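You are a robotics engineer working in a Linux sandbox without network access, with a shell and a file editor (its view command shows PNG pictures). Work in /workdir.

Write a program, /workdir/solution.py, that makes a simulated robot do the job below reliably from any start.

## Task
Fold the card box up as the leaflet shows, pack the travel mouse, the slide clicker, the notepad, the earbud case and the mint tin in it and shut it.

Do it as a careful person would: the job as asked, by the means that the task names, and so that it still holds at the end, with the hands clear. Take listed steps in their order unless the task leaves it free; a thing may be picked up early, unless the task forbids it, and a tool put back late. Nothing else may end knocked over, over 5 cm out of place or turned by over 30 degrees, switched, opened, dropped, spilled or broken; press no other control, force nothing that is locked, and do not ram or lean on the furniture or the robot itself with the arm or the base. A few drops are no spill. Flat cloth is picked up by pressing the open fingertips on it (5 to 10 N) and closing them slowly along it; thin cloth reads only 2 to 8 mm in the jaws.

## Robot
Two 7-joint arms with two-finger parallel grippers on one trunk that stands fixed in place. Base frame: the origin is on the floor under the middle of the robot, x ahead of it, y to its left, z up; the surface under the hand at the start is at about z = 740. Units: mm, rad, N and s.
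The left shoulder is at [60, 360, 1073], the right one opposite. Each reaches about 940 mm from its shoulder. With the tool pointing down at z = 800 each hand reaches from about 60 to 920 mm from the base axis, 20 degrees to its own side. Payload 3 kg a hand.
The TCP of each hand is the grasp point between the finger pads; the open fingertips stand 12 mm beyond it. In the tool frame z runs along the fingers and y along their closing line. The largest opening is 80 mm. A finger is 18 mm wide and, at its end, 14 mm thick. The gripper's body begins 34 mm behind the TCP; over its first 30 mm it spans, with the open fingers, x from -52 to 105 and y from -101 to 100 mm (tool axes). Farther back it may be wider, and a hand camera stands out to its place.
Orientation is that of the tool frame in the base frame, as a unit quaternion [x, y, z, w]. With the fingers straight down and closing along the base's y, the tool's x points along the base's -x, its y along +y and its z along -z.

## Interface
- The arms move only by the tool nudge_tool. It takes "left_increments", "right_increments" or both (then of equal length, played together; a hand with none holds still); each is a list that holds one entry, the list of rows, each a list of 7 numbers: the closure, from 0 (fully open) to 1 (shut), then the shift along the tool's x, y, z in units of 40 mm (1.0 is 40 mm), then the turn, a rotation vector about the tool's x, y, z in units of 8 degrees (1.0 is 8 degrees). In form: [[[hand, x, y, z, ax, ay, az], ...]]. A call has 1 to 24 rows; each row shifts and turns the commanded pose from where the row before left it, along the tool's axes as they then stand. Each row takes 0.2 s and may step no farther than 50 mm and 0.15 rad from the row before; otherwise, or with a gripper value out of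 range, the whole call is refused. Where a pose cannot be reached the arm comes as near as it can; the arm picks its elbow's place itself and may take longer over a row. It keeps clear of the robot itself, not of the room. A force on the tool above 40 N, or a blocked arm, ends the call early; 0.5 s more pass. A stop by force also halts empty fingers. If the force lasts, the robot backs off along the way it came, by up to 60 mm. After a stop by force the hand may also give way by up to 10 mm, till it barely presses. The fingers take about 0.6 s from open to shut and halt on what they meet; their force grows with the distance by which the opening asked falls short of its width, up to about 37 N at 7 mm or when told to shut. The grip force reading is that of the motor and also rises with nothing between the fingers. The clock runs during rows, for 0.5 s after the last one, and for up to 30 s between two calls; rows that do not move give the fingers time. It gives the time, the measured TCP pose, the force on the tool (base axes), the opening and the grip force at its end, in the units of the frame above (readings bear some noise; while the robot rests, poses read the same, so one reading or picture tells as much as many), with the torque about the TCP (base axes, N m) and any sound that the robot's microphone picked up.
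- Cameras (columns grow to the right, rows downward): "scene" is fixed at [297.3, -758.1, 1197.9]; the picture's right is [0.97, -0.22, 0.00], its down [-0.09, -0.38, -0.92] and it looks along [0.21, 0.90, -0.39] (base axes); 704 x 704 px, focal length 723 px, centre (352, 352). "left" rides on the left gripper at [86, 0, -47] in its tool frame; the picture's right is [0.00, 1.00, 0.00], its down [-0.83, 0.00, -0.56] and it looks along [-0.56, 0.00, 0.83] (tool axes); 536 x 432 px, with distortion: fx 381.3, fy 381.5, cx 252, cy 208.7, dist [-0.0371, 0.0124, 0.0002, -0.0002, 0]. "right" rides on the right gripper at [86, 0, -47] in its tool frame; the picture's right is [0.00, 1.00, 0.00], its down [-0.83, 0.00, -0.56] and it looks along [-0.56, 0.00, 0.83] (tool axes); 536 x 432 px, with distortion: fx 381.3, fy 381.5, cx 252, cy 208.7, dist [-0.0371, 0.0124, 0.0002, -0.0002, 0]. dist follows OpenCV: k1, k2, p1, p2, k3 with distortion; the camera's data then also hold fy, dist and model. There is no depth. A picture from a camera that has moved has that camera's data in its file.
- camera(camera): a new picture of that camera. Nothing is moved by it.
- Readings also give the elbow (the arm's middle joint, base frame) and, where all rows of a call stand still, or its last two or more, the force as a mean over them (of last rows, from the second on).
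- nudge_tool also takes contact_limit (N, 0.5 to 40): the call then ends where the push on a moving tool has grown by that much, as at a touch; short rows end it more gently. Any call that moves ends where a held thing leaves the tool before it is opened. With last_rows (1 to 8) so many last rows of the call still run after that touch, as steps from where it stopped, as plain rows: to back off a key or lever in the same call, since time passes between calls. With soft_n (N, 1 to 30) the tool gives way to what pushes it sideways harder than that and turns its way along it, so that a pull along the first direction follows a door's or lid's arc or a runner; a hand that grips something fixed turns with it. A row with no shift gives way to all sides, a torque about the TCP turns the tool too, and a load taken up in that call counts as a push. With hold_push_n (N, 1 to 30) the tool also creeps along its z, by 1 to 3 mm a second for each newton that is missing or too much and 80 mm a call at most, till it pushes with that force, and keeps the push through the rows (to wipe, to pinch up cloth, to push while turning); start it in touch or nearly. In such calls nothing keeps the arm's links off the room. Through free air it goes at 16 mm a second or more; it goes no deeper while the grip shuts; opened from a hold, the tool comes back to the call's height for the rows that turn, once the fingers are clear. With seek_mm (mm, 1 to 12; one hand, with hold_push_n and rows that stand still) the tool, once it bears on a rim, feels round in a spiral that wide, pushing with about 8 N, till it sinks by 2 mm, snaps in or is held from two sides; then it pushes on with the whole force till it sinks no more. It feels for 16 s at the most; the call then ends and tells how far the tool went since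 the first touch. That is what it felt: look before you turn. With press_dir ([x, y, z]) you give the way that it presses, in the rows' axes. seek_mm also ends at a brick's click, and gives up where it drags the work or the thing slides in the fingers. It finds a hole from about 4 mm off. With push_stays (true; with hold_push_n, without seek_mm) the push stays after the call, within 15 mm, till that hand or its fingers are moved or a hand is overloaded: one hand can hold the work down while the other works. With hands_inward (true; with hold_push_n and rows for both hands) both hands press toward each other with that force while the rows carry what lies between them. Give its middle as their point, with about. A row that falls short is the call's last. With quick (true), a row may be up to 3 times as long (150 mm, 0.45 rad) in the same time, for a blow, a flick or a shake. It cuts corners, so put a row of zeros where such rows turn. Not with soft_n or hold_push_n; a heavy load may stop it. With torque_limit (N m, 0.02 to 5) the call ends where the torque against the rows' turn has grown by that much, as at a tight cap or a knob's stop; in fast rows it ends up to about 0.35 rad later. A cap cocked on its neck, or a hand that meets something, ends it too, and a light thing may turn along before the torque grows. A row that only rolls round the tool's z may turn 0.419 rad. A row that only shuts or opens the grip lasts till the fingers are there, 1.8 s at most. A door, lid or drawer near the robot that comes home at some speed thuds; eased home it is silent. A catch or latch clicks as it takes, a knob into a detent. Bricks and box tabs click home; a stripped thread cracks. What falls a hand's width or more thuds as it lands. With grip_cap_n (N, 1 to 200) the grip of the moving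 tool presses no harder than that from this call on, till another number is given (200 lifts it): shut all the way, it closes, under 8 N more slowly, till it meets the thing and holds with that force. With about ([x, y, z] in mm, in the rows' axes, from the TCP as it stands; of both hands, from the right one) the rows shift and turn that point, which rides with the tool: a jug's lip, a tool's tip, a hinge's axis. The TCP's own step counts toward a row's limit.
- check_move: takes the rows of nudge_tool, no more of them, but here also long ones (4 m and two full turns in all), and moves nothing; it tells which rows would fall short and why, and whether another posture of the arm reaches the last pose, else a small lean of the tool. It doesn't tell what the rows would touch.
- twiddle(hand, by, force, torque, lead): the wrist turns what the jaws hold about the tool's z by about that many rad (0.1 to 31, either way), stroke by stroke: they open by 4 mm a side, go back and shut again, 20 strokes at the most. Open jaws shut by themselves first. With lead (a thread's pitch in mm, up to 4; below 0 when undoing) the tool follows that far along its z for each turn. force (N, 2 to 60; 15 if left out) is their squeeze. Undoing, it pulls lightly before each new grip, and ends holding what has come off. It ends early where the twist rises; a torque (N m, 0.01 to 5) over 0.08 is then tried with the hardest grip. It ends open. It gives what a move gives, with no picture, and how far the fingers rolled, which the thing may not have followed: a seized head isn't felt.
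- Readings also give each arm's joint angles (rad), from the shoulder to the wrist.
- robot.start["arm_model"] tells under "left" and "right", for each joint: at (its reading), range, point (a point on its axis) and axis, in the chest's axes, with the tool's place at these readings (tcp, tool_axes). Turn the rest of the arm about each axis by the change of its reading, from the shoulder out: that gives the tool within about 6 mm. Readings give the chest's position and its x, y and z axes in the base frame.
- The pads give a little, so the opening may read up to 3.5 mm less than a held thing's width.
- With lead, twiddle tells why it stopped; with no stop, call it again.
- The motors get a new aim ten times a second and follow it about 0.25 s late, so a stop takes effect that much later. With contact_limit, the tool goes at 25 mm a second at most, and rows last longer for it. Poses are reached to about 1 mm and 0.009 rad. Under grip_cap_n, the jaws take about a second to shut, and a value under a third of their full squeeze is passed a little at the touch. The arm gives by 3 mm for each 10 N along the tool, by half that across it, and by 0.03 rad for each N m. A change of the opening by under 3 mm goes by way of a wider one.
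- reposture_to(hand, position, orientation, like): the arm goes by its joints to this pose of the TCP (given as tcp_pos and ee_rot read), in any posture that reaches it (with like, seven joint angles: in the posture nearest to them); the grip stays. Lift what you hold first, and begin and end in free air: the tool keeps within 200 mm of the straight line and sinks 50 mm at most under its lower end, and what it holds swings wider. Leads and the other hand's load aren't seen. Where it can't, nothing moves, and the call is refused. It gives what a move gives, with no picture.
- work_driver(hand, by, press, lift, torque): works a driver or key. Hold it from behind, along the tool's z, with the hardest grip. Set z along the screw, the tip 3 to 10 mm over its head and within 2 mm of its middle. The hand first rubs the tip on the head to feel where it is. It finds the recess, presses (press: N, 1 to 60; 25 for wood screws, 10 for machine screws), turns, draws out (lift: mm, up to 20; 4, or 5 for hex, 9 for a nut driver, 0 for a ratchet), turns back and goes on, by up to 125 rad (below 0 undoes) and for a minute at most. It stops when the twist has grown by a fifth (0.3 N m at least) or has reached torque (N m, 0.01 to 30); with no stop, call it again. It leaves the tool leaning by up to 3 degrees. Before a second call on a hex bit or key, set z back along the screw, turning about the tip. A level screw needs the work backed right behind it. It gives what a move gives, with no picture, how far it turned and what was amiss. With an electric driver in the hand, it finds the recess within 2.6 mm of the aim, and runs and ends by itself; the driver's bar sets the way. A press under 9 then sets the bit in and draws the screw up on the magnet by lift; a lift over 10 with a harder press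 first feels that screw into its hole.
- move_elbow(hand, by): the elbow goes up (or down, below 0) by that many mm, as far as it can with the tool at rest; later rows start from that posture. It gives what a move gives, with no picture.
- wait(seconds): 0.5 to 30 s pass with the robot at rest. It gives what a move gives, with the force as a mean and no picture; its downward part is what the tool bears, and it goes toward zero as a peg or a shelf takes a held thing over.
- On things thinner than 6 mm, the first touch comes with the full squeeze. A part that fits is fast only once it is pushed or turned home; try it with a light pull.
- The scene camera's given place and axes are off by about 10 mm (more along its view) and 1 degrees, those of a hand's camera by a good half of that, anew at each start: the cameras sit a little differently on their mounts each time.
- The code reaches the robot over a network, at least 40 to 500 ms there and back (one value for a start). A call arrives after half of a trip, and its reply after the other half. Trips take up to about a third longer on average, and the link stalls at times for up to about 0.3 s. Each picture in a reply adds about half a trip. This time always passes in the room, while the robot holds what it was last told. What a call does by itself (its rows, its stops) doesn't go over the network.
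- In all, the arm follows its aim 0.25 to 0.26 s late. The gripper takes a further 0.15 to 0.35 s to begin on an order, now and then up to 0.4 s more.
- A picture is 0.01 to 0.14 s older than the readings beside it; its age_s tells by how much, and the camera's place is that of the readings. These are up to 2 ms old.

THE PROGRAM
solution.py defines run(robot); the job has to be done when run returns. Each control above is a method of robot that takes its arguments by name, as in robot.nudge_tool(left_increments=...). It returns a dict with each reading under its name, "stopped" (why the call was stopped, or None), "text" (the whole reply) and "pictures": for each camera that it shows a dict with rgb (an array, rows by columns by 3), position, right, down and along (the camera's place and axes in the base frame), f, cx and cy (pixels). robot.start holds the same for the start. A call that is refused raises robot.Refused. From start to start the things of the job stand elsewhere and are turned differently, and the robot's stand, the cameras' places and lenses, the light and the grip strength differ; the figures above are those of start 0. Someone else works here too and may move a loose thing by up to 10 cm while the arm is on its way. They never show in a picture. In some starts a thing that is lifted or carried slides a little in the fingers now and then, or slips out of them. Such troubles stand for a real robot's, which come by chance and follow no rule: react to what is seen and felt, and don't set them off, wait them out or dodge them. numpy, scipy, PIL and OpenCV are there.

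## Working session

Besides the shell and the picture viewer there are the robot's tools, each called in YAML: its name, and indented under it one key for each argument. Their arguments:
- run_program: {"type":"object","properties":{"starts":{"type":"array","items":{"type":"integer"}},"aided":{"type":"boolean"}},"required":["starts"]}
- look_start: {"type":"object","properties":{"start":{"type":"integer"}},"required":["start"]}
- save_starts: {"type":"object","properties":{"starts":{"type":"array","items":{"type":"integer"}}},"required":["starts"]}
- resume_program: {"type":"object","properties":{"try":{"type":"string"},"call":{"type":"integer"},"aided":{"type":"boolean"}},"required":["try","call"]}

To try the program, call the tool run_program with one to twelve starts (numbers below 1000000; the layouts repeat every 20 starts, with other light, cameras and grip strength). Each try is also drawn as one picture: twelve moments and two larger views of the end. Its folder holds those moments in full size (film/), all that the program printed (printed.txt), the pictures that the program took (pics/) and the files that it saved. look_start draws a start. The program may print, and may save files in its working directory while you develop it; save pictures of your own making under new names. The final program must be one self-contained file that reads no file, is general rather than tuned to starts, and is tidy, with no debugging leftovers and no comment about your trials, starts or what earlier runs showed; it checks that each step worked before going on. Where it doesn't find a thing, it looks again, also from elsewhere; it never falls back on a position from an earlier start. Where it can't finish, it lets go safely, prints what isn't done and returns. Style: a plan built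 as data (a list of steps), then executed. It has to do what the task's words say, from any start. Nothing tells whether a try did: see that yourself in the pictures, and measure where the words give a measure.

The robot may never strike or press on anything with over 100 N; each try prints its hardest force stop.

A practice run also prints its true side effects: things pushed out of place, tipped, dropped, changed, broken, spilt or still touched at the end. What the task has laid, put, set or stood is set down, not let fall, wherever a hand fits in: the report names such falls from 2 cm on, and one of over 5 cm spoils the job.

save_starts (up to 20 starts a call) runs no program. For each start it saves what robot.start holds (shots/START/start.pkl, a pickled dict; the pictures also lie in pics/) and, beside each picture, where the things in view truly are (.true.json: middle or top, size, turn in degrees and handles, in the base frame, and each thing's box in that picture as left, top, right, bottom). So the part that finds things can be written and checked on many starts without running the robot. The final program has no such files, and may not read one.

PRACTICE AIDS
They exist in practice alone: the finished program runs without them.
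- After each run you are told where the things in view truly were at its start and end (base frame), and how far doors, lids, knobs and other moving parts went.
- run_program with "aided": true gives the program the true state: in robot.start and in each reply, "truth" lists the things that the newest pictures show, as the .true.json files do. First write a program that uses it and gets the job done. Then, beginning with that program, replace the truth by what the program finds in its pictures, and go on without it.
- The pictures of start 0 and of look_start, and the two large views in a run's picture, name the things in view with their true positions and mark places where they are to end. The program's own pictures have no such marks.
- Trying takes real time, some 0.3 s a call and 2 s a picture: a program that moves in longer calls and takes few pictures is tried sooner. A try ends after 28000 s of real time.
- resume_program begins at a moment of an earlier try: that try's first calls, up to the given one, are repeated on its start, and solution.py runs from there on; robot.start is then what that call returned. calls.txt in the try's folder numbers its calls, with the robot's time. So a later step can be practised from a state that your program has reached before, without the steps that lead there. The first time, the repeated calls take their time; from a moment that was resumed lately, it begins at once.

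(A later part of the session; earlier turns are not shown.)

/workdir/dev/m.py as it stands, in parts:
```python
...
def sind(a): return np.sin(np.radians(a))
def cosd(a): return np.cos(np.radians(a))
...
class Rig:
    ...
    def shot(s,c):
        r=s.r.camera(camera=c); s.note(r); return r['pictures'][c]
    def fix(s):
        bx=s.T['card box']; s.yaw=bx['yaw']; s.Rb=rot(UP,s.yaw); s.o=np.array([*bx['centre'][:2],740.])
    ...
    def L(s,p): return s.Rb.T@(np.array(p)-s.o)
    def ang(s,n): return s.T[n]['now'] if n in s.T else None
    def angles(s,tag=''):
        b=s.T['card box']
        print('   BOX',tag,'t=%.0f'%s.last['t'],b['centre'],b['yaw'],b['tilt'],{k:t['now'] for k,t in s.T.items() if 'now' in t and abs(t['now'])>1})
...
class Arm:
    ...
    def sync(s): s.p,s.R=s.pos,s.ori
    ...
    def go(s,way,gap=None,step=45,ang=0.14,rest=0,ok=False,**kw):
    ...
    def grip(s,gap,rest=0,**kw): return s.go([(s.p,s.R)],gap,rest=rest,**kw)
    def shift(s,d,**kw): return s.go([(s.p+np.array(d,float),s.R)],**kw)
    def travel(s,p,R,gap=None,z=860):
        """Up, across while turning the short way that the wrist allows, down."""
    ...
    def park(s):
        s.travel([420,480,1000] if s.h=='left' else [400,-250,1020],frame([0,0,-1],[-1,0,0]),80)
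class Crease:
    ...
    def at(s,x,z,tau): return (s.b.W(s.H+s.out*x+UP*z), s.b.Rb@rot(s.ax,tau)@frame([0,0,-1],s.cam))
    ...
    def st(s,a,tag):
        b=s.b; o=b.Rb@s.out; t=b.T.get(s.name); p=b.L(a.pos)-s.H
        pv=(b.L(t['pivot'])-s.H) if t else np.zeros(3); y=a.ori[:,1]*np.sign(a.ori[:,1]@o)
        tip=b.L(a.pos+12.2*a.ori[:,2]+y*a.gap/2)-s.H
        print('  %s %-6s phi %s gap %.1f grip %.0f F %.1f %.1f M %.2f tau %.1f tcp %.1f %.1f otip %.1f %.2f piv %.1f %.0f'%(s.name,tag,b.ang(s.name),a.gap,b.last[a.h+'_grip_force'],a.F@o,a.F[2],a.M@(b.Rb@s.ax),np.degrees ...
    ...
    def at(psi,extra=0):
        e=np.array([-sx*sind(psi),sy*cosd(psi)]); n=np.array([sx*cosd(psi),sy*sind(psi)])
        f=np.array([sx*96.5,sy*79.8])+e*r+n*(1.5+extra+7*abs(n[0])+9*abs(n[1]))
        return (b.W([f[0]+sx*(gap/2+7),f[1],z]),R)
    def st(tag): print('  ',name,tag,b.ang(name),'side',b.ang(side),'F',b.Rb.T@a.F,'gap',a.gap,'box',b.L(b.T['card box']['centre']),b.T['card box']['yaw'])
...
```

run_program:
  starts: [10]
  aided: true

```text
start 10: the program ran to its end; ended at 121 s after 53 calls; force stops 2, the hardest at 44 N; side effects: desk box lid is still touched; picture: runs/018_start10/film.png
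truly, at the start (base frame, mm): card box middle [549.0, 168.0, 741.0], turned 8.0 degrees; travel mouse middle [509.0, -123.0, 754.0], turned 71.0 degrees; card box inside top [548.0, 170.0, 743.0], turned 8.0 degrees; slide clicker middle [582.0, -250.0, 749.0], turned 136.0 degrees; notepad middle [680.0, -200.0, 750.0], turned -14.0 degrees; earbud case middle [647.0, -71.0, 751.0], turned 41.0 degrees; mint tin middle [770.0, -204.0, 749.0], turned 34.0 degrees; blue bag roll middle [505.0, -375.0, 822.0], turned -90.0 degrees; black bag roll middle [600.0, -375.0, 822.0], turned -90.0 degrees; green bag roll middle [695.0, -375.0, 822.0], turned -90.0 degrees; rod middle [600.0, -463.0, 760.0], turned -90.0 degrees; card box right side middle [668.0, 185.0, 741.0], turned to 0.0 degrees (shut 90.0, open 0.0); card box back wall middle [533.0, 273.0, 741.0], turned to -0.0 degrees (shut 90.0, open 0.0); card box front wall middle [564.0, 63.0, 741.0], turned to -0.0 degrees (shut 90.0, open 0.0); card box right back ear middle [653.0, 290.0, 741.0], turned to 0.0 degrees (shut 90.0, open 0.0); card box right front ear middle [684.0, 79.0, 741.0], turned to -0.0 degrees (shut 90.0, open 0.0)
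truly, at the end (base frame, mm): card box middle [591.0, 185.0, 742.0], turned 8.0 degrees; travel mouse middle [509.0, -123.0, 754.0], turned 71.0 degrees; card box inside top [591.0, 187.0, 743.0], turned 8.0 degrees; slide clicker middle [582.0, -250.0, 749.0], turned 136.0 degrees; notepad middle [680.0, -200.0, 750.0], turned -14.0 degrees; earbud case middle [647.0, -71.0, 751.0], turned 41.0 degrees; mint tin middle [770.0, -204.0, 749.0], turned 34.0 degrees; card box lid flap middle [551.0, 486.0, 742.0], turned to 0.2 degrees (shut 90.0, open 0.0); card box lid middle [564.0, 390.0, 741.0], turned to 0.0 degrees (shut 90.0, open 0.0); card box right lid wing middle [673.0, 408.0, 742.0], turned to 0.5 degrees (shut 90.0, open 0.0); card box left lid wing middle [453.0, 379.0, 742.0], turned to 0.2 degrees (shut 90.0, open 0.0); card box back wall middle [577.0, 290.0, 742.0], turned to -0.0 degrees (shut 90.0, open 0.0); card box right back ear middle [697.0, 306.0, 742.0], turned to 0.3 degrees (shut 90.0, open 0.0); card box left back ear middle [458.0, 274.0, 748.0], turned to 0.1 degrees (shut 90.0, open 0.0); blue bag roll middle [505.0, -375.0, 822.0], turned -90.0 degrees; black bag roll middle [600.0, -375.0, 822.0], turned -90.0 degrees
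truly, parts that move: card box right side turns from 90 (shut) to 0 (open) degrees: 0 at the start, 0 to 0.1 on the way, 0.1 at the end; card box back wall turns from 90 (shut) to 0 (open) degrees: -0 at the start, -0.2 to 0.1 on the way, -0 at the end; card box front wall turns from 90 (shut) to 0 (open) degrees: -0 at the start, -0.1 to 0.2 on the way, 0 at the end; card box right back ear turns from 90 (shut) to 0 (open) degrees: 0 at the start, 0 to 0.3 on the way, 0.3 at the end; card box right front ear turns from 90 (shut) to 0 (open) degrees: -0 at the start, -0 to 0.3 on the way, 0.3 at the end; card box left side turns from 90 (shut) to 0 (open) degrees: 0 at the start, 0 to 16.5 on the way, 16.5 at the end; card box wall top turns from 90 (shut) to 0 (open) degrees: -0 at the start, -0 to 13.8 on the way, 4.1 at the end; card box left back ear turns from 90 (shut) to 0 (open) degrees: 0 at the start, 0 to 0.1 on the way, 0.1 at the end
2 z 13.799999999999955 F 2.42 gap 0.0 zaxis [-203.    2. -979.]
touch (0, 1, 0) 25 z 14.600000000000023 F 2.4 gap 0.0 zaxis [-420.   -3. -908.]
touch (1, 0, 0) 12 z 14.0 F 7.82 gap 0.0 zaxis [  -2.  209. -978.]
touch (1, 0, 0) 25 z 16.0 F 6.58 gap 0.0 zaxis [  -3.  422. -907.]
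  left side down   phi 0.1 gap 79.0 grip 0 F 8.5 33.8 M -0.77 tau -1.7 tcp 10.9 13.5 otip 50.0 0.12 piv -0.8 1
  left side shut   phi 0.0 gap 76.0 grip 18 F 4.8 33.2 M -0.60 tau -1.7 tcp 10.0 13.5 otip 47.6 0.17 piv -0.8 1
  ! right stopped in row 9 (right hand): the force on the tool passed its limit   err [-3.6  3.  12.3]
  left side up     phi 16.5 gap 77.6 grip 0 F -0.4 3.0 M -0.08 tau 21.7 tcp -3.6 33.8 otip 37.0 36.83 piv -11.1 1
  left side free   phi 16.5 gap 80.3 grip 0 F -0.2 -0.7 M 0.03 tau 22.3 tcp -3.1 86.5 otip 38.6 90.47 piv -9.1 1
  inner wall down   phi 0.0 gap 79.5 grip 0 F 4.7 22.8 M -0.31 tau -1.6 tcp 12.6 13.8 otip 52.0 0.51 piv -0.9 1
  inner wall shut   phi -0.1 gap 73.2 grip 11 F 1.8 21.7 M -0.25 tau -1.7 tcp 12.1 13.8 otip 48.3 0.51 piv 1.2 1
  inner wall up     phi 45.2 gap 61.5 grip 11 F 4.5 24.7 M -0.22 tau 32.4 tcp -8.2 36.3 otip 24.3 42.48 piv -0.7 3
  inner wall free   phi 18.1 gap 80.0 grip 0 F 0.3 0.2 M 0.00 tau 33.1 tcp -6.0 78.7 otip 34.2 90.34 piv -7.9 2
   BOX  t=70 [558.0, 180.0, 742.0] 8.0 0 {'left side': 16.5, 'wall top': 4.1, 'inner wall': 18.1}
  right side down   phi 0.1 gap 79.9 grip 0 F -4.8 19.8 M -0.54 tau -1.6 tcp 13.6 15.4 otip 53.2 2.52 piv 0.4 1
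  right side shut   phi 0.0 gap 74.9 grip 12 F -4.4 21.7 M -0.75 tau -1.6 tcp 13.7 15.4 otip 50.8 2.60 piv 2.4 1
  right side up     phi 0.1 gap 21.9 grip 0 F -3.2 3.8 M -0.06 tau 32.5 tcp -9.1 28.0 otip 6.4 23.95 piv 13.7 1
  right side free   phi 0.1 gap 43.9 grip 0 F -0.1 -0.7 M -0.03 tau 32.6 tcp -8.0 82.6 otip 16.9 84.50 piv 15.8 2
  right lid wing down   phi 0.1 gap 79.9 grip 0 F -6.3 24.4 M -0.62 tau -1.6 tcp 6.3 13.5 otip 45.9 0.22 piv 0.0 1
  right lid wing shut   phi 0.3 gap 73.9 grip 12 F -6.3 24.4 M -0.61 tau -1.6 tcp 6.6 13.5 otip 43.2 0.30 piv 3.0 1
  right lid wing up     phi 0.5 gap 13.4 grip 0 F 1.3 0.2 M -0.09 tau 26.4 tcp -10.4 23.6 otip 1.0 15.65 piv 21.2 1
  right lid wing free   phi 0.5 gap 35.5 grip 0 F 1.2 -0.6 M 0.02 tau 26.3 tcp -9.4 74.0 otip 12.0 70.93 piv 22.2 1
  ! left stopped in row 8 (left hand): the force on the tool passed its limit a  err [ 0.9  0.  14.4]
   BOX STOP t=121 [591.0, 185.0, 742.0] 8.0 0 {'left side': 16.5, 'wall top': 4.1, 'inner wall': 18.1}
```

```bash
cd /workdir; cat $(ls -d runs/* | tail -1)/printed.txt
```

```text
touch (0, 1, 0) 0 z 12.200000000000045 F 9.92 gap 0.0 zaxis [   -2.    -0. -1000.]
touch (0, 1, 0) 12 z 13.799999999999955 F 2.42 gap 0.0 zaxis [-203.    2. -979.]
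touch (0, 1, 0) 25 z 14.600000000000023 F 2.4 gap 0.0 zaxis [-420.   -3. -908.]
touch (1, 0, 0) 12 z 14.0 F 7.82 gap 0.0 zaxis [  -2.  209. -978.]
touch (1, 0, 0) 25 z 16.0 F 6.58 gap 0.0 zaxis [  -3.  422. -907.]
  left side down   phi 0.1 gap 79.0 grip 0 F 8.5 33.8 M -0.77 tau -1.7 tcp 10.9 13.5 otip 50.0 0.12 piv -0.8 1
  left side shut   phi 0.0 gap 76.0 grip 18 F 4.8 33.2 M -0.60 tau -1.7 tcp 10.0 13.5 otip 47.6 0.17 piv -0.8 1
  ! right stopped in row 9 (right hand): the force on the tool passed its limit   err [-3.6  3.  12.3]
  left side up     phi 16.5 gap 77.6 grip 0 F -0.4 3.0 M -0.08 tau 21.7 tcp -3.6 33.8 otip 37.0 36.83 piv -11.1 1
  left side free   phi 16.5 gap 80.3 grip 0 F -0.2 -0.7 M 0.03 tau 22.3 tcp -3.1 86.5 otip 38.6 90.47 piv -9.1 1
  inner wall down   phi 0.0 gap 79.5 grip 0 F 4.7 22.8 M -0.31 tau -1.6 tcp 12.6 13.8 otip 52.0 0.51 piv -0.9 1
  inner wall shut   phi -0.1 gap 73.2 grip 11 F 1.8 21.7 M -0.25 tau -1.7 tcp 12.1 13.8 otip 48.3 0.51 piv 1.2 1
  inner wall up     phi 45.2 gap 61.5 grip 11 F 4.5 24.7 M -0.22 tau 32.4 tcp -8.2 36.3 otip 24.3 42.48 piv -0.7 3
  inner wall free   phi 18.1 gap 80.0 grip 0 F 0.3 0.2 M 0.00 tau 33.1 tcp -6.0 78.7 otip 34.2 90.34 piv -7.9 2
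   BOX  t=70 [558.0, 180.0, 742.0] 8.0 0 {'left side': 16.5, 'wall top': 4.1, 'inner wall': 18.1}
  right side down   phi 0.1 gap 79.9 grip 0 F -4.8 19.8 M -0.54 tau -1.6 tcp 13.6 15.4 otip 53.2 2.52 piv 0.4 1
  right side shut   phi 0.0 gap 74.9 grip 12 F -4.4 21.7 M -0.75 tau -1.6 tcp 13.7 15.4 otip 50.8 2.60 piv 2.4 1
  right side up     phi 0.1 gap 21.9 grip 0 F -3.2 3.8 M -0.06 tau 32.5 tcp -9.1 28.0 otip 6.4 23.95 piv 13.7 1
  right side free   phi 0.1 gap 43.9 grip 0 F -0.1 -0.7 M -0.03 tau 32.6 tcp -8.0 82.6 otip 16.9 84.50 piv 15.8 2
  right lid wing down   phi 0.1 gap 79.9 grip 0 F -6.3 24.4 M -0.62 tau -1.6 tcp 6.3 13.5 otip 45.9 0.22 piv 0.0 1
  right lid wing shut   phi 0.3 gap 73.9 grip 12 F -6.3 24.4 M -0.61 tau -1.6 tcp 6.6 13.5 otip 43.2 0.30 piv 3.0 1
  right lid wing up     phi 0.5 gap 13.4 grip 0 F 1.3 0.2 M -0.09 tau 26.4 tcp -10.4 23.6 otip 1.0 15.65 piv 21.2 1
  right lid wing free   phi 0.5 gap 35.5 grip 0 F 1.2 -0.6 M 0.02 tau 26.3 tcp -9.4 74.0 otip 12.0 70.93 piv 22.2 1
  ! left stopped in row 8 (left hand): the force on the tool passed its limit a  err [ 0.9  0.  14.4]
   BOX STOP t=121 [591.0, 185.0, 742.0] 8.0 0 {'left side': 16.5, 'wall top': 4.1, 'inner wall': 18.1}
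```

```bash
cd /workdir && cat > dev/e.py <<'EOF'
def probe(a,c,pen=9,cap=14,th0=-0.7,steps=(0.5,1.5,3,5)):
    b=a.b; b.fix(); mid=c.len+5-40
    print('--',c.name,pen,cap,th0)
    if a.pos[2]>800 or np.linalg.norm(a.pos-c.at(mid,19,0)[0])>40: a.travel(*c.at(mid,50,th0),80); b.shot(a.h); b.fix()
    a.go([c.at(mid,19,th0)],80,grip_cap_n=200)
    a.go([c.at(mid,14.7-pen,th0)],step=3,rest=2)
    a.grip(0,3,grip_cap_n=cap); c.st(a,'shut')
    g0=a.gap; P=mid-g0/2-13; r=g0/2+13
    for th in steps:
        a.go([c.at(P+r*cosd(th)-12*sind(th),3+r*sind(th)+12*cosd(th)-pen,th)],rest=2,ok=True); c.st(a,'%.1f'%th)
        if a.gap<g0-8: break
    a.go([(a.p+UP*(pen+5),a.R)],80,rest=2,grip_cap_n=200,ok=True); a.sync()
def run(robot):
    b=Rig(robot); L,R=b.arm['left'],b.arm['right']
    try:
        b.shot('scene'); b.fix()
        c=Crease(b,'right lid wing',(92.5,215),(1,0),(0,1),40.5)
        probe(L,c); probe(L,c,cap=8); probe(L,c,pen=11,cap=20)
        c=Crease(b,'right side',(96.5,0),(1,0),(0,1),48.5)
        probe(L,c); probe(L,c,cap=8)
    except Stop: b.angles('STOP')
EOF
cat dev/m.py dev/e.py > solution.py
```

```text
(no output)
```

run_program:
  starts: [10]
  aided: true

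```text
start 10: the program ran to its end; ended at 9 s after 6 calls; force stops 1, the hardest at 40 N; side effects: desk box lid is still touched; picture: runs/019_start10/film.png
truly, at the start (base frame, mm): card box middle [549.0, 168.0, 741.0], turned 8.0 degrees; travel mouse middle [509.0, -123.0, 754.0], turned 71.0 degrees; card box inside top [548.0, 170.0, 743.0], turned 8.0 degrees; slide clicker middle [582.0, -250.0, 749.0], turned 136.0 degrees; notepad middle [680.0, -200.0, 750.0], turned -14.0 degrees; earbud case middle [647.0, -71.0, 751.0], turned 41.0 degrees; mint tin middle [770.0, -204.0, 749.0], turned 34.0 degrees; blue bag roll middle [505.0, -375.0, 822.0], turned -90.0 degrees; black bag roll middle [600.0, -375.0, 822.0], turned -90.0 degrees; green bag roll middle [695.0, -375.0, 822.0], turned -90.0 degrees; rod middle [600.0, -463.0, 760.0], turned -90.0 degrees; card box right side middle [668.0, 185.0, 741.0], turned to 0.0 degrees (shut 90.0, open 0.0); card box back wall middle [533.0, 273.0, 741.0], turned to -0.0 degrees (shut 90.0, open 0.0); card box front wall middle [564.0, 63.0, 741.0], turned to -0.0 degrees (shut 90.0, open 0.0); card box right back ear middle [653.0, 290.0, 741.0], turned to 0.0 degrees (shut 90.0, open 0.0); card box right front ear middle [684.0, 79.0, 741.0], turned to -0.0 degrees (shut 90.0, open 0.0)
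truly, at the end (base frame, mm): card box middle [551.0, 168.0, 742.0], turned 8.0 degrees; travel mouse middle [509.0, -123.0, 754.0], turned 71.0 degrees; card box inside top [551.0, 170.0, 743.0], turned 8.0 degrees; slide clicker middle [582.0, -250.0, 749.0], turned 136.0 degrees; notepad middle [680.0, -200.0, 750.0], turned -14.0 degrees; earbud case middle [647.0, -71.0, 751.0], turned 41.0 degrees; mint tin middle [770.0, -204.0, 749.0], turned 34.0 degrees; card box right lid wing middle [631.0, 392.0, 742.0], turned to 0.5 degrees (shut 90.0, open 0.0); card box lid middle [522.0, 374.0, 741.0], turned to 0.1 degrees (shut 90.0, open 0.0); card box right back ear middle [656.0, 290.0, 742.0], turned to 0.0 degrees (shut 90.0, open 0.0); card box lid flap middle [508.0, 469.0, 742.0], turned to 0.2 degrees (shut 90.0, open 0.0); card box back wall middle [536.0, 274.0, 742.0], turned to -0.1 degrees (shut 90.0, open 0.0); blue bag roll middle [505.0, -375.0, 822.0], turned -90.0 degrees; black bag roll middle [600.0, -375.0, 822.0], turned -90.0 degrees; card box left lid wing middle [412.0, 361.0, 742.0], turned to 0.3 degrees (shut 90.0, open 0.0); card box right side middle [671.0, 186.0, 742.0], turned to 0.0 degrees (shut 90.0, open 0.0)
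truly, parts that move: card box right side turns from 90 (shut) to 0 (open) degrees: 0 at the start, 0 to 0 on the way, 0 at the end; card box back wall turns from 90 (shut) to 0 (open) degrees: -0 at the start, -0.1 to -0 on the way, -0.1 at the end; card box front wall turns from 90 (shut) to 0 (open) degrees: -0 at the start, -0 to -0 on the way, -0 at the end; card box right back ear turns from 90 (shut) to 0 (open) degrees: 0 at the start, 0 to 0 on the way, 0 at the end; card box right front ear turns from 90 (shut) to 0 (open) degrees: -0 at the start, -0 to -0 on the way, -0 at the end; card box right lid wing turns from 90 (shut) to 0 (open) degrees: 0 at the start, 0 to 0.5 on the way, 0.5 at the end; card box lid turns from 90 (shut) to 0 (open) degrees: 0 at the start, 0 to 0.1 on the way, 0.1 at the end; card box lid flap turns from 90 (shut) to 0 (open) degrees: 0 at the start, 0 to 0.2 on the way, 0.2 at the end
-- right lid wing 9 14 -0.7
  ! left stopped in row 1 (left hand): the force on the tool passed its limit a  err [-0.4 -0.8  9.3]
   BOX STOP t=9 [549.0, 168.0, 742.0] 8.0 0 {}
```

```bash
cd /workdir; cat $(ls -d runs/* | tail -1)/printed.txt
```

```text
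-- right lid wing 9 14 -0.7
  ! left stopped in row 1 (left hand): the force on the tool passed its limit a  err [-0.4 -0.8  9.3]
   BOX STOP t=9 [549.0, 168.0, 742.0] 8.0 0 {}
```

```bash
cd /workdir && cat > dev/e.py <<'EOF'
def probe(a,c,pen=9,cap=14,th0=-0.7,steps=(0.5,1.5,3,5)):
    b=a.b; b.fix(); G=74; mid=c.len-G/2
    print('--',c.name,pen,cap,th0)
    if a.pos[2]>800 or np.linalg.norm(a.pos-c.at(mid,19,0)[0])>40: a.travel(*c.at(mid+6,50,th0),G); b.shot(a.h); b.fix()
    a.go([c.at(mid+6,19,-2)],G,grip_cap_n=200); a.sync()
    a.go([c.at(mid+6,14.6,-2),c.at(mid-2,14.6,-2)],step=3,rest=1); c.st(a,'edge')
    mid-=2
    a.go([c.at(mid,14.7-pen,th0)],step=3,rest=2); c.st(a,'down')
    a.grip(0,2,grip_cap_n=cap); c.st(a,'shut')
    g0=a.gap; P=mid-g0/2-13; r=g0/2+13
    for th in steps:
        a.go([c.at(P+r*cosd(th)-12*sind(th),3+r*sind(th)+12*cosd(th)-pen,th)],rest=2,ok=True); c.st(a,'%.1f'%th)
        if a.gap<g0-8: break
    a.go([(a.p+UP*(pen+5),a.R)],80,rest=2,grip_cap_n=200,ok=True); a.sync()
def run(robot):
    b=Rig(robot); L,R=b.arm['left'],b.arm['right']
    try:
        b.shot('scene'); b.fix()
        c=Crease(b,'right lid wing',(92.5,215),(1,0),(0,1),40.5)
        probe(L,c); probe(L,c,cap=7.5); probe(L,c,pen=11,cap=20)
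        c=Crease(b,'right side',(96.5,0),(1,0),(0,1),48.5)
        probe(L,c); probe(L,c,cap=7.5)
    except Stop: b.angles('STOP')
EOF
cat dev/m.py dev/e.py > solution.py
```

```text
(no output)
```

run_program:
  starts: [10]
  aided: true

```text
start 10: the program ran to its end; ended at 50 s after 25 calls; force stops 1, the hardest at 40 N; side effects: desk box lid is still touched; picture: runs/020_start10/film.png
truly, at the start (base frame, mm): card box middle [549.0, 168.0, 741.0], turned 8.0 degrees; travel mouse middle [509.0, -123.0, 754.0], turned 71.0 degrees; card box inside top [548.0, 170.0, 743.0], turned 8.0 degrees; slide clicker middle [582.0, -250.0, 749.0], turned 136.0 degrees; notepad middle [680.0, -200.0, 750.0], turned -14.0 degrees; earbud case middle [647.0, -71.0, 751.0], turned 41.0 degrees; mint tin middle [770.0, -204.0, 749.0], turned 34.0 degrees; blue bag roll middle [505.0, -375.0, 822.0], turned -90.0 degrees; black bag roll middle [600.0, -375.0, 822.0], turned -90.0 degrees; green bag roll middle [695.0, -375.0, 822.0], turned -90.0 degrees; rod middle [600.0, -463.0, 760.0], turned -90.0 degrees; card box right side middle [668.0, 185.0, 741.0], turned to 0.0 degrees (shut 90.0, open 0.0); card box back wall middle [533.0, 273.0, 741.0], turned to -0.0 degrees (shut 90.0, open 0.0); card box front wall middle [564.0, 63.0, 741.0], turned to -0.0 degrees (shut 90.0, open 0.0); card box right back ear middle [653.0, 290.0, 741.0], turned to 0.0 degrees (shut 90.0, open 0.0); card box right front ear middle [684.0, 79.0, 741.0], turned to -0.0 degrees (shut 90.0, open 0.0)
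truly, at the end (base frame, mm): card box middle [568.0, 170.0, 742.0], turned 8.0 degrees; travel mouse middle [509.0, -123.0, 754.0], turned 71.0 degrees; card box inside top [568.0, 172.0, 743.0], turned 8.0 degrees; slide clicker middle [582.0, -250.0, 749.0], turned 136.0 degrees; notepad middle [680.0, -200.0, 750.0], turned -14.0 degrees; earbud case middle [647.0, -71.0, 751.0], turned 41.0 degrees; mint tin middle [770.0, -204.0, 749.0], turned 34.0 degrees; card box right lid wing middle [649.0, 394.0, 742.0], turned to 0.4 degrees (shut 90.0, open 0.0); card box lid middle [539.0, 376.0, 741.0], turned to 0.1 degrees (shut 90.0, open 0.0); card box right back ear middle [673.0, 292.0, 742.0], turned to 0.0 degrees (shut 90.0, open 0.0); card box lid flap middle [526.0, 471.0, 742.0], turned to 0.6 degrees (shut 90.0, open 0.0); card box back wall middle [553.0, 276.0, 742.0], turned to -0.1 degrees (shut 90.0, open 0.0); blue bag roll middle [505.0, -375.0, 822.0], turned -90.0 degrees; black bag roll middle [600.0, -375.0, 822.0], turned -90.0 degrees; card box left lid wing middle [429.0, 364.0, 742.0], turned to 0.3 degrees (shut 90.0, open 0.0); card box right side middle [688.0, 187.0, 742.0], turned to 0.1 degrees (shut 90.0, open 0.0)
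truly, parts that move: card box right side turns from 90 (shut) to 0 (open) degrees: 0 at the start, 0 to 0.1 on the way, 0.1 at the end; card box back wall turns from 90 (shut) to 0 (open) degrees: -0 at the start, -0.2 to -0 on the way, -0.1 at the end; card box front wall turns from 90 (shut) to 0 (open) degrees: -0 at the start, -0 to -0 on the way, -0 at the end; card box right back ear turns from 90 (shut) to 0 (open) degrees: 0 at the start, 0 to 0 on the way, 0 at the end; card box right front ear turns from 90 (shut) to 0 (open) degrees: -0 at the start, -0 to -0 on the way, -0 at the end; card box right lid wing turns from 90 (shut) to 0 (open) degrees: 0 at the start, 0 to 9.8 on the way, 0.4 at the end; card box lid turns from 90 (shut) to 0 (open) degrees: 0 at the start, 0 to 0.2 on the way, 0.1 at the end; card box lid flap turns from 90 (shut) to 0 (open) degrees: 0 at the start, 0 to 0.6 on the way, 0.6 at the end
-- right lid wing 9 14 -0.7
  right lid wing edge   phi -0.0 gap 73.7 grip 0 F -0.1 0.6 M 0.03 tau -2.1 tcp 1.9 14.2 otip 38.3 0.65 piv -2.7 1
  right lid wing down   phi 0.1 gap 74.2 grip 1 F -1.8 16.7 M -0.67 tau -1.6 tcp 2.3 13.9 otip 39.1 0.70 piv -2.7 1
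  right lid wing shut   phi 0.0 gap 72.2 grip 11 F -3.0 18.8 M -0.53 tau -1.3 tcp 2.8 14.0 otip 38.6 0.99 piv -1.8 1
  right lid wing 0.5    phi 1.9 gap 72.1 grip 14 F -1.4 18.3 M -0.80 tau -0.3 tcp 2.4 14.6 otip 38.4 2.24 piv -1.8 1
  right lid wing 1.5    phi 3.4 gap 72.0 grip 13 F -1.2 18.0 M -0.81 tau 0.6 tcp 2.4 15.4 otip 38.5 3.56 piv -1.8 1
  right lid wing 3.0    phi 6.3 gap 71.7 grip 12 F -0.6 17.0 M -0.81 tau 2.1 tcp 1.8 16.3 otip 38.1 5.43 piv -1.8 1
  right lid wing 5.0    phi 0.4 gap 16.5 grip 1 F -4.4 14.5 M -0.33 tau 4.9 tcp 0.6 16.2 otip 9.8 4.75 piv 22.4 1
-- right lid wing 9 7.5 -0.7
  right lid wing edge   phi 0.4 gap 73.6 grip 0 F 0.5 2.7 M 0.05 tau -1.9 tcp 2.2 14.1 otip 38.6 0.70 piv -3.5 1
  right lid wing down   phi 0.4 gap 74.8 grip 3 F -5.9 22.6 M -0.82 tau -1.6 tcp 2.7 13.8 otip 39.8 0.59 piv -3.5 1
  right lid wing shut   phi 0.4 gap 71.9 grip 7 F -3.5 21.6 M -0.71 tau -1.6 tcp 3.3 13.8 otip 38.9 0.58 piv -1.5 1
  right lid wing 0.5    phi 2.0 gap 71.9 grip 7 F -3.0 20.4 M -0.89 tau -0.7 tcp 3.0 14.5 otip 38.8 1.84 piv -1.5 1
  right lid wing 1.5    phi 3.9 gap 71.8 grip 6 F -2.2 20.8 M -0.94 tau 0.3 tcp 3.2 14.9 otip 39.1 2.91 piv -1.5 1
  right lid wing 3.0    phi 6.3 gap 71.7 grip 7 F -2.2 19.5 M -0.93 tau 1.6 tcp 2.6 15.8 otip 38.8 4.62 piv -1.5 1
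  right lid wing 5.0    phi 9.8 gap 71.3 grip 6 F -1.4 19.8 M -1.06 tau 3.7 tcp 2.1 17.3 otip 38.4 7.45 piv -1.5 1
-- right lid wing 11 20 -0.7
  right lid wing edge   phi 0.1 gap 74.1 grip 0 F 0.2 0.2 M 0.03 tau -2.2 tcp 2.2 15.6 otip 38.7 1.99 piv -2.4 1
  right lid wing down   phi 0.1 gap 74.5 grip 2 F -5.3 21.6 M -0.59 tau -1.6 tcp 3.0 13.6 otip 39.9 0.35 piv -2.4 1
  ! left stopped in row 1 (left hand): the force on the tool passed its limit a  err [ 2.  -0.8 10.4]
   BOX STOP t=50 [568.0, 170.0, 742.0] 8.0 0 {}
```

```bash
cd /workdir; cat $(ls -d runs/* | tail -1)/printed.txt
```

```text
-- right lid wing 9 14 -0.7
  right lid wing edge   phi -0.0 gap 73.7 grip 0 F -0.1 0.6 M 0.03 tau -2.1 tcp 1.9 14.2 otip 38.3 0.65 piv -2.7 1
  right lid wing down   phi 0.1 gap 74.2 grip 1 F -1.8 16.7 M -0.67 tau -1.6 tcp 2.3 13.9 otip 39.1 0.70 piv -2.7 1
  right lid wing shut   phi 0.0 gap 72.2 grip 11 F -3.0 18.8 M -0.53 tau -1.3 tcp 2.8 14.0 otip 38.6 0.99 piv -1.8 1
  right lid wing 0.5    phi 1.9 gap 72.1 grip 14 F -1.4 18.3 M -0.80 tau -0.3 tcp 2.4 14.6 otip 38.4 2.24 piv -1.8 1
  right lid wing 1.5    phi 3.4 gap 72.0 grip 13 F -1.2 18.0 M -0.81 tau 0.6 tcp 2.4 15.4 otip 38.5 3.56 piv -1.8 1
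  right lid wing 3.0    phi 6.3 gap 71.7 grip 12 F -0.6 17.0 M -0.81 tau 2.1 tcp 1.8 16.3 otip 38.1 5.43 piv -1.8 1
  right lid wing 5.0    phi 0.4 gap 16.5 grip 1 F -4.4 14.5 M -0.33 tau 4.9 tcp 0.6 16.2 otip 9.8 4.75 piv 22.4 1
-- right lid wing 9 7.5 -0.7
  right lid wing edge   phi 0.4 gap 73.6 grip 0 F 0.5 2.7 M 0.05 tau -1.9 tcp 2.2 14.1 otip 38.6 0.70 piv -3.5 1
  right lid wing down   phi 0.4 gap 74.8 grip 3 F -5.9 22.6 M -0.82 tau -1.6 tcp 2.7 13.8 otip 39.8 0.59 piv -3.5 1
  right lid wing shut   phi 0.4 gap 71.9 grip 7 F -3.5 21.6 M -0.71 tau -1.6 tcp 3.3 13.8 otip 38.9 0.58 piv -1.5 1
  right lid wing 0.5    phi 2.0 gap 71.9 grip 7 F -3.0 20.4 M -0.89 tau -0.7 tcp 3.0 14.5 otip 38.8 1.84 piv -1.5 1
  right lid wing 1.5    phi 3.9 gap 71.8 grip 6 F -2.2 20.8 M -0.94 tau 0.3 tcp 3.2 14.9 otip 39.1 2.91 piv -1.5 1
  right lid wing 3.0    phi 6.3 gap 71.7 grip 7 F -2.2 19.5 M -0.93 tau 1.6 tcp 2.6 15.8 otip 38.8 4.62 piv -1.5 1
  right lid wing 5.0    phi 9.8 gap 71.3 grip 6 F -1.4 19.8 M -1.06 tau 3.7 tcp 2.1 17.3 otip 38.4 7.45 piv -1.5 1
-- right lid wing 11 20 -0.7
  right lid wing edge   phi 0.1 gap 74.1 grip 0 F 0.2 0.2 M 0.03 tau -2.2 tcp 2.2 15.6 otip 38.7 1.99 piv -2.4 1
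  right lid wing down   phi 0.1 gap 74.5 grip 2 F -5.3 21.6 M -0.59 tau -1.6 tcp 3.0 13.6 otip 39.9 0.35 piv -2.4 1
  ! left stopped in row 1 (left hand): the force on the tool passed its limit a  err [ 2.  -0.8 10.4]
   BOX STOP t=50 [568.0, 170.0, 742.0] 8.0 0 {}
```

```bash
cd /workdir && cat >> dev/m.py <<'EOF'
def bite(a,c,f0,f1,cap,pen,th0=-1.2,verbose=True):
    """One finger stands on the parent panel, the other takes the flap's edge; the hand tips over the first."""
    b=a.b; corner=lambda f:np.array([c.len*cosd(f)+1.5*sind(f),1.5+c.len*sind(f)-1.5*cosd(f)])
    G=76; e0=corner(f0); mid=e0[0]-G/2
    if a.pos[2]>810 or np.linalg.norm(a.pos-c.at(mid,19,0)[0])>60: a.travel(*c.at(mid+7,45,-2),G)
    a.go([c.at(mid+7,20+e0[1],-2),c.at(mid+7,18,-2)],G,grip_cap_n=7.5); a.sync()
    a.go([c.at(mid+7,14.6,-2),c.at(mid-1,14.6,-2),c.at(mid-1,14.7-pen,th0)],step=3,rest=1); c.st(a,'down')
    a.grip(0,1); 
    if cap>7.5: a.grip(0,1,grip_cap_n=cap)
    c.st(a,'shut')
    g0=a.gap; I=np.array([e0[0]-g0-13,3.]); e=e0[1]-0.4; P=mid-1-g0/2-13; way=[]
    for f in np.linspace(f0,f1,int((f1-f0)/6)+2)[1:]:
        d=corner(f)-I; D=np.linalg.norm(d); th=min(34,np.degrees(np.arctan2(d[1],d[0])-np.arcsin(e/D))); g=np.sqrt(D*D-e*e)-13; r=g/2+13
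        way.append(c.at(P+r*cosd(th)-12*sind(th),3+r*sind(th)+12*cosd(th)-pen,th))
    a.go(way,rest=1,ok=True); c.st(a,'g%.1f'%g); held=a.gap>g-6
    back=way[len(way)//2] if held else way[-1]
    if held: a.go(way[len(way)//2:][::-1],ok=True)
    a.go([(back[0]+UP*(pen+1),back[1])],80,rest=1,ok=True); a.shift(UP*12); c.st(a,'free')
    return held
EOF
cat > dev/e.py <<'EOF'
def both(a,c):
    b=a.b; b.fix(); a.travel(*c.at(0,130,0),76); b.shot(a.h); b.fix()
    for i in range(3):
        f0=b.ang(c.name); f0=f0+(b.ang('wall top') if c.name=='inner wall' else 0)
        if f0>25: break
        bite(a,c,max(f0,0),36 if f0<5 else 78,7.5 if f0<5 else 12,8 if f0<5 else 10); b.fix()
def run(robot):
    b=Rig(robot); L,R=b.arm['left'],b.arm['right']
    try:
        b.shot('scene'); b.fix()
        both(L,Crease(b,'right lid wing',(92.5,215),(1,0),(0,1),40.5))
        both(L,Crease(b,'lid flap',(0,283),(0,1),(-1,0),40))
        both(L,Crease(b,'right side',(96.5,0),(1,0),(0,1),48.5))
        both(L,Crease(b,'left lid wing',(-92.5,215),(-1,0),(0,1),40.5))
        L.park()
        both(R,Crease(b,'left side',(-96.5,0),(-1,0),(0,-1),48.5))
        b.angles()
    except Stop: b.angles('STOP')
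EOF
cat dev/m.py dev/e.py > solution.py
```

```text
(no output)
```

run_program:
  starts: [10]
  aided: true

```text
start 10: the program ran to its end; ended at 253 s after 107 calls; force stops 0; side effects: none; picture: runs/021_start10/film.png
truly, at the start (base frame, mm): card box middle [549.0, 168.0, 741.0], turned 8.0 degrees; travel mouse middle [509.0, -123.0, 754.0], turned 71.0 degrees; card box inside top [548.0, 170.0, 743.0], turned 8.0 degrees; slide clicker middle [582.0, -250.0, 749.0], turned 136.0 degrees; notepad middle [680.0, -200.0, 750.0], turned -14.0 degrees; earbud case middle [647.0, -71.0, 751.0], turned 41.0 degrees; mint tin middle [770.0, -204.0, 749.0], turned 34.0 degrees; blue bag roll middle [505.0, -375.0, 822.0], turned -90.0 degrees; black bag roll middle [600.0, -375.0, 822.0], turned -90.0 degrees; green bag roll middle [695.0, -375.0, 822.0], turned -90.0 degrees; rod middle [600.0, -463.0, 760.0], turned -90.0 degrees; card box right side middle [668.0, 185.0, 741.0], turned to 0.0 degrees (shut 90.0, open 0.0); card box back wall middle [533.0, 273.0, 741.0], turned to -0.0 degrees (shut 90.0, open 0.0); card box front wall middle [564.0, 63.0, 741.0], turned to -0.0 degrees (shut 90.0, open 0.0); card box right back ear middle [653.0, 290.0, 741.0], turned to 0.0 degrees (shut 90.0, open 0.0); card box right front ear middle [684.0, 79.0, 741.0], turned to -0.0 degrees (shut 90.0, open 0.0)
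truly, at the end (base frame, mm): card box middle [584.0, 189.0, 742.0], turned 8.0 degrees; travel mouse middle [509.0, -123.0, 754.0], turned 71.0 degrees; card box inside top [584.0, 191.0, 743.0], turned 8.0 degrees; slide clicker middle [582.0, -250.0, 749.0], turned 136.0 degrees; card box left side middle [464.0, 172.0, 742.0], turned to 0.1 degrees (shut 90.0, open 0.0); card box left front ear middle [479.0, 66.0, 742.0], turned to 0.2 degrees (shut 90.0, open 0.0); card box left back ear middle [450.0, 277.0, 742.0], turned to 0.3 degrees (shut 90.0, open 0.0); card box front wall middle [599.0, 84.0, 742.0], turned to 0.1 degrees (shut 90.0, open 0.0); card box back wall middle [570.0, 294.0, 742.0], turned to -0.0 degrees (shut 90.0, open 0.0); card box wall top middle [603.0, 56.0, 742.0], turned to 0.0 degrees (shut 90.0, open 0.0); card box inner wall middle [606.0, 29.0, 742.0], turned to 0.0 degrees (shut 90.0, open 0.0); card box left lid wing middle [445.0, 382.0, 742.0], turned to 0.2 degrees (shut 90.0, open 0.0); card box right side middle [704.0, 206.0, 742.0], turned to 0.3 degrees (shut 90.0, open 0.0); card box lid middle [556.0, 394.0, 741.0], turned to 0.0 degrees (shut 90.0, open 0.0); card box right front ear middle [719.0, 99.0, 742.0], turned to 0.1 degrees (shut 90.0, open 0.0); card box right back ear middle [689.0, 310.0, 742.0], turned to 0.2 degrees (shut 90.0, open 0.0)
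truly, parts that move: card box right side turns from 90 (shut) to 0 (open) degrees: 0 at the start, 0 to 0.3 on the way, 0.3 at the end; card box back wall turns from 90 (shut) to 0 (open) degrees: -0 at the start, -0.1 to 0.1 on the way, -0 at the end; card box front wall turns from 90 (shut) to 0 (open) degrees: -0 at the start, -0 to 0.2 on the way, 0.1 at the end; card box right back ear turns from 90 (shut) to 0 (open) degrees: 0 at the start, 0 to 0.2 on the way, 0.2 at the end; card box right front ear turns from 90 (shut) to 0 (open) degrees: -0 at the start, -0 to 0.1 on the way, 0.1 at the end; card box right lid wing turns from 90 (shut) to 0 (open) degrees: 0 at the start, 0 to 0.8 on the way, 0.4 at the end; card box lid turns from 90 (shut) to 0 (open) degrees: 0 at the start, 0 to 0.1 on the way, 0 at the end; card box lid flap turns from 90 (shut) to 0 (open) degrees: 0 at the start, 0 to 0.4 on the way, 0.2 at the end
.5  phi 0.1 gap 61.6 grip 1 F -4.2 15.4 M -0.70 tau 12.7 tcp -9.2 23.4 otip 23.5 18.27 piv -0.0 1
  left lid wing free   phi 0.2 gap 79.5 grip 0 F -0.8 0.7 M 0.03 tau 14.5 tcp -4.2 37.6 otip 37.3 35.74 piv -4.1 1
  left lid wing down   phi 0.2 gap 77.2 grip 0 F 2.9 15.5 M -0.23 tau -1.7 tcp 1.1 13.8 otip 39.3 0.46 piv -1.1 1
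  left lid wing shut   phi 0.2 gap 77.1 grip 6 F 3.5 16.9 M -0.11 tau -1.7 tcp 1.1 13.8 otip 39.3 0.47 piv -1.1 1
  left lid wing g72.9  phi 0.1 gap 59.4 grip 0 F -3.9 4.2 M 0.05 tau 13.1 tcp -8.2 24.0 otip 23.5 18.86 piv 1.0 1
  left lid wing free   phi 0.1 gap 79.7 grip 0 F -0.7 -0.3 M -0.02 tau 14.4 tcp -4.8 41.0 otip 36.8 39.10 piv -0.0 1
  left lid wing down   phi 0.1 gap 77.0 grip 0 F 4.1 16.1 M -0.25 tau -1.7 tcp 1.2 13.6 otip 39.4 0.27 piv -1.0 1
  left lid wing shut   phi 0.2 gap 76.6 grip 6 F 5.5 15.8 M -0.50 tau -1.5 tcp 0.9 13.6 otip 38.9 0.37 piv -2.0 1
  left lid wing g72.4  phi 0.1 gap 58.1 grip 1 F -4.1 9.0 M -0.46 tau 13.4 tcp -8.4 24.1 otip 22.7 18.97 piv 1.1 1
  left lid wing free   phi 0.2 gap 80.0 grip 0 F 0.5 0.0 M 0.00 tau 14.7 tcp -5.2 40.0 otip 36.6 38.37 piv -0.0 1
  left side down   phi 0.1 gap 75.5 grip 0 F 4.3 18.2 M -0.16 tau -1.7 tcp 7.8 13.7 otip 45.2 0.37 piv -4.8 1
  left side shut   phi 0.1 gap 72.8 grip 7 F 2.7 16.8 M -0.10 tau -1.8 tcp 8.1 13.7 otip 44.1 0.36 piv -4.8 1
  left side g68.6  phi 0.2 gap 51.2 grip 0 F -2.2 10.8 M -0.35 tau 17.4 tcp -2.8 25.8 otip 25.3 21.82 piv 0.2 1
  left side free   phi 0.3 gap 80.1 grip 0 F -0.0 0.2 M 0.01 tau 18.5 tcp 1.3 40.4 otip 43.1 41.53 piv -8.8 1
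  left side down   phi 0.1 gap 78.2 grip 0 F 4.4 15.0 M 0.14 tau -1.7 tcp 9.8 13.9 otip 48.5 0.54 piv -0.6 1
  left side shut   phi 0.1 gap 77.6 grip 5 F 4.2 14.7 M 0.13 tau -1.7 tcp 9.6 13.9 otip 48.0 0.54 piv -0.8 1
  left side g73.2  phi 0.2 gap 63.8 grip 0 F -2.5 11.2 M -0.46 tau 16.1 tcp -1.4 26.5 otip 32.7 23.63 piv -0.9 1
  left side free   phi 0.3 gap 79.5 grip 0 F -1.0 -0.7 M 0.04 tau 17.1 tcp 1.9 41.7 otip 43.5 41.75 piv -2.7 2
  left side down   phi 0.0 gap 76.5 grip 0 F 2.7 15.5 M -0.11 tau -1.7 tcp 8.9 13.8 otip 46.7 0.47 piv -1.7 1
  left side shut   phi 0.0 gap 75.7 grip 8 F 3.6 16.0 M -0.04 tau -1.7 tcp 9.1 13.8 otip 46.5 0.48 piv -2.7 1
  left side g71.4  phi 0.1 gap 58.0 grip 0 F -3.8 9.7 M -0.45 tau 17.0 tcp -2.5 26.3 otip 28.8 23.12 piv 0.2 1
  left side free   phi 0.1 gap 80.0 grip 0 F -0.5 -0.1 M 0.03 tau 18.1 tcp 1.2 41.5 otip 43.0 42.34 piv -5.8 2
   BOX  t=253 [584.0, 189.0, 742.0] 8.0 0 {}
```

```bash
cd /workdir; head -40 $(ls -d runs/* | tail -1)/printed.txt
```

```text
  right lid wing down   phi 0.1 gap 76.8 grip 2 F -4.7 13.6 M -0.38 tau -1.7 tcp 0.7 13.8 otip 38.8 0.47 piv -2.7 1
  right lid wing shut   phi 0.1 gap 74.5 grip 6 F -1.7 12.6 M -0.44 tau -1.7 tcp 1.2 14.0 otip 38.1 0.71 piv -2.7 1
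  right lid wing g70.4  phi 0.4 gap 51.0 grip 1 F -3.9 9.8 M -0.42 tau 14.6 tcp -7.9 24.1 otip 19.9 18.72 piv 3.3 1
  right lid wing free   phi 0.4 gap 79.9 grip 0 F -0.4 -0.8 M 0.01 tau 15.1 tcp -7.3 41.4 otip 34.5 40.04 piv 6.3 1
  right lid wing down   phi 0.1 gap 77.2 grip 5 F -4.9 15.2 M -0.24 tau -1.7 tcp 2.7 13.8 otip 40.9 0.47 piv 0.1 1
  right lid wing shut   phi 0.1 gap 77.2 grip 5 F -4.8 15.6 M -0.26 tau -1.7 tcp 2.7 13.8 otip 40.9 0.47 piv 0.1 1
  right lid wing g73.0  phi 0.8 gap 56.2 grip 0 F -4.2 12.6 M -0.52 tau 13.7 tcp -5.6 23.7 otip 24.6 18.50 piv 6.2 1
  right lid wing free   phi 0.8 gap 80.0 grip 0 F 0.2 0.0 M 0.03 tau 13.8 tcp -5.2 40.0 otip 36.5 37.67 piv 2.3 1
  right lid wing down   phi 0.8 gap 76.2 grip 1 F -1.0 11.6 M -0.31 tau -1.7 tcp 2.4 13.9 otip 40.2 0.57 piv -0.8 1
  right lid wing shut   phi 0.8 gap 74.8 grip 8 F -4.4 14.9 M -0.53 tau -1.7 tcp 2.6 13.9 otip 39.7 0.59 piv -0.8 1
  right lid wing g70.6  phi 0.1 gap 57.4 grip 1 F -3.7 11.8 M -0.61 tau 13.8 tcp -5.2 23.8 otip 25.5 18.82 piv 4.2 1
  right lid wing free   phi 0.1 gap 79.4 grip 0 F -0.2 -0.5 M -0.06 tau 14.2 tcp -4.9 38.7 otip 36.5 36.64 piv 4.2 1
  lid flap down   phi 0.1 gap 77.5 grip 0 F 2.1 16.4 M -0.18 tau -1.6 tcp 1.0 13.9 otip 39.4 0.61 piv -1.3 1
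  lid flap shut   phi 0.1 gap 77.5 grip 6 F 2.3 16.7 M -0.28 tau -1.6 tcp 0.9 13.9 otip 39.3 0.62 piv -1.3 1
  lid flap g73.3  phi 0.1 gap 65.0 grip 0 F -3.6 14.6 M -0.65 tau 13.0 tcp -8.1 24.1 otip 26.3 19.52 piv -0.3 1
  lid flap free   phi 0.1 gap 79.8 grip 0 F 0.5 0.8 M 0.02 tau 14.4 tcp -5.9 39.5 otip 35.8 37.60 piv -0.3 1
  lid flap down   phi 0.1 gap 76.0 grip 0 F 0.5 18.1 M -0.14 tau -1.7 tcp 0.5 13.9 otip 38.1 0.56 piv -2.3 1
  lid flap shut   phi 0.1 gap 75.6 grip 6 F 1.3 17.7 M -0.23 tau -1.7 tcp 0.4 13.9 otip 37.9 0.57 piv -2.3 1
  lid flap g71.4  phi 0.4 gap 34.7 grip 0 F -3.7 9.4 M -0.34 tau 13.7 tcp -8.2 21.7 otip 11.6 13.95 piv 10.7 1
  lid flap free   phi 0.4 gap 80.1 grip 0 F -0.4 -0.1 M -0.03 tau 14.3 tcp -6.5 38.7 otip 35.3 36.76 piv 9.7 1
  lid flap down   phi 0.1 gap 78.1 grip 0 F 0.8 17.4 M -0.19 tau -1.6 tcp 1.4 13.8 otip 40.1 0.52 piv -0.3 1
  lid flap shut   phi 0.2 gap 76.8 grip 5 F 1.2 19.4 M -0.17 tau -1.6 tcp 1.8 13.8 otip 39.9 0.53 piv -0.3 1
  lid flap g72.6  phi 0.2 gap 57.5 grip 0 F -2.4 11.1 M -0.44 tau 13.1 tcp -7.8 23.5 otip 23.0 18.14 piv 2.5 1
  lid flap free   phi 0.2 gap 80.0 grip 0 F 0.1 0.4 M -0.01 tau 13.7 tcp -4.7 38.9 otip 37.0 36.53 piv 6.8 1
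  right side down   phi 0.0 gap 78.3 grip 1 F -2.5 13.4 M -0.42 tau -1.6 tcp 9.0 13.8 otip 47.8 0.54 piv -1.6 1
  right side shut   phi 0.0 gap 76.7 grip 7 F -2.9 13.9 M -0.39 tau -1.7 tcp 9.5 13.8 otip 47.4 0.47 piv -1.6 1
  right side g72.3  phi 0.0 gap 63.6 grip 0 F -3.7 8.5 M -0.36 tau 17.0 tcp -1.3 27.2 otip 32.7 24.83 piv 0.4 1
  right side free   phi 0.1 gap 79.8 grip 0 F 0.2 0.2 M 0.06 tau 17.8 tcp 0.3 43.6 otip 42.0 44.16 piv -0.6 1
  right side down   phi 0.1 gap 77.9 grip 0 F -4.9 14.9 M -0.32 tau -1.7 tcp 11.1 14.0 otip 49.7 0.65 piv 0.4 1
  right side shut   phi 0.1 gap 76.5 grip 6 F -5.4 16.6 M -0.43 tau -1.7 tcp 11.4 14.0 otip 49.3 0.67 piv 0.4 1
  right side g72.1  phi 0.1 gap 51.4 grip 0 F -1.1 7.8 M -0.35 tau 17.3 tcp 2.4 25.8 otip 30.6 21.79 piv 8.3 1
  right side free   phi 0.1 gap 79.7 grip 0 F 0.6 1.2 M 0.02 tau 17.5 tcp 3.0 42.5 otip 44.7 42.88 piv 6.3 1
  right side down   phi 0.1 gap 78.2 grip 1 F -3.1 14.1 M -0.38 tau -1.7 tcp 10.8 13.9 otip 49.5 0.55 piv -0.6 1
  right side shut   phi 0.1 gap 74.2 grip 8 F -1.5 13.3 M -0.39 tau -1.7 tcp 11.5 14.0 otip 48.2 0.72 piv -0.6 1
  right side g69.9  phi 0.1 gap 55.3 grip 1 F -4.1 11.2 M -0.58 tau 17.6 tcp 0.5 26.5 otip 30.6 23.24 piv 3.5 1
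  right side free   phi 0.1 gap 79.4 grip 0 F 0.5 0.2 M 0.06 tau 18.4 tcp 1.0 42.1 otip 42.5 43.09 piv -0.6 2
  left lid wing down   phi 0.1 gap 77.6 grip 0 F 3.9 22.4 M -0.12 tau -1.7 tcp 0.6 13.6 otip 39.0 0.26 piv -2.1 1
  left lid wing shut   phi 0.1 gap 77.7 grip 6 F 4.2 22.0 M -0.13 tau -1.8 tcp 0.6 13.6 otip 39.1 0.20 piv -2.1 1
  left lid wing g73.5  phi 0.1 gap 61.6 grip 1 F -4.2 15.4 M -0.70 tau 12.7 tcp -9.2 23.4 otip 23.5 18.27 piv -0.0 1
  left lid wing free   phi 0.2 gap 79.5 grip 0 F -0.8 0.7 M 0.03 tau 14.5 tcp -4.2 37.6 otip 37.3 35.74 piv -4.1 1
```

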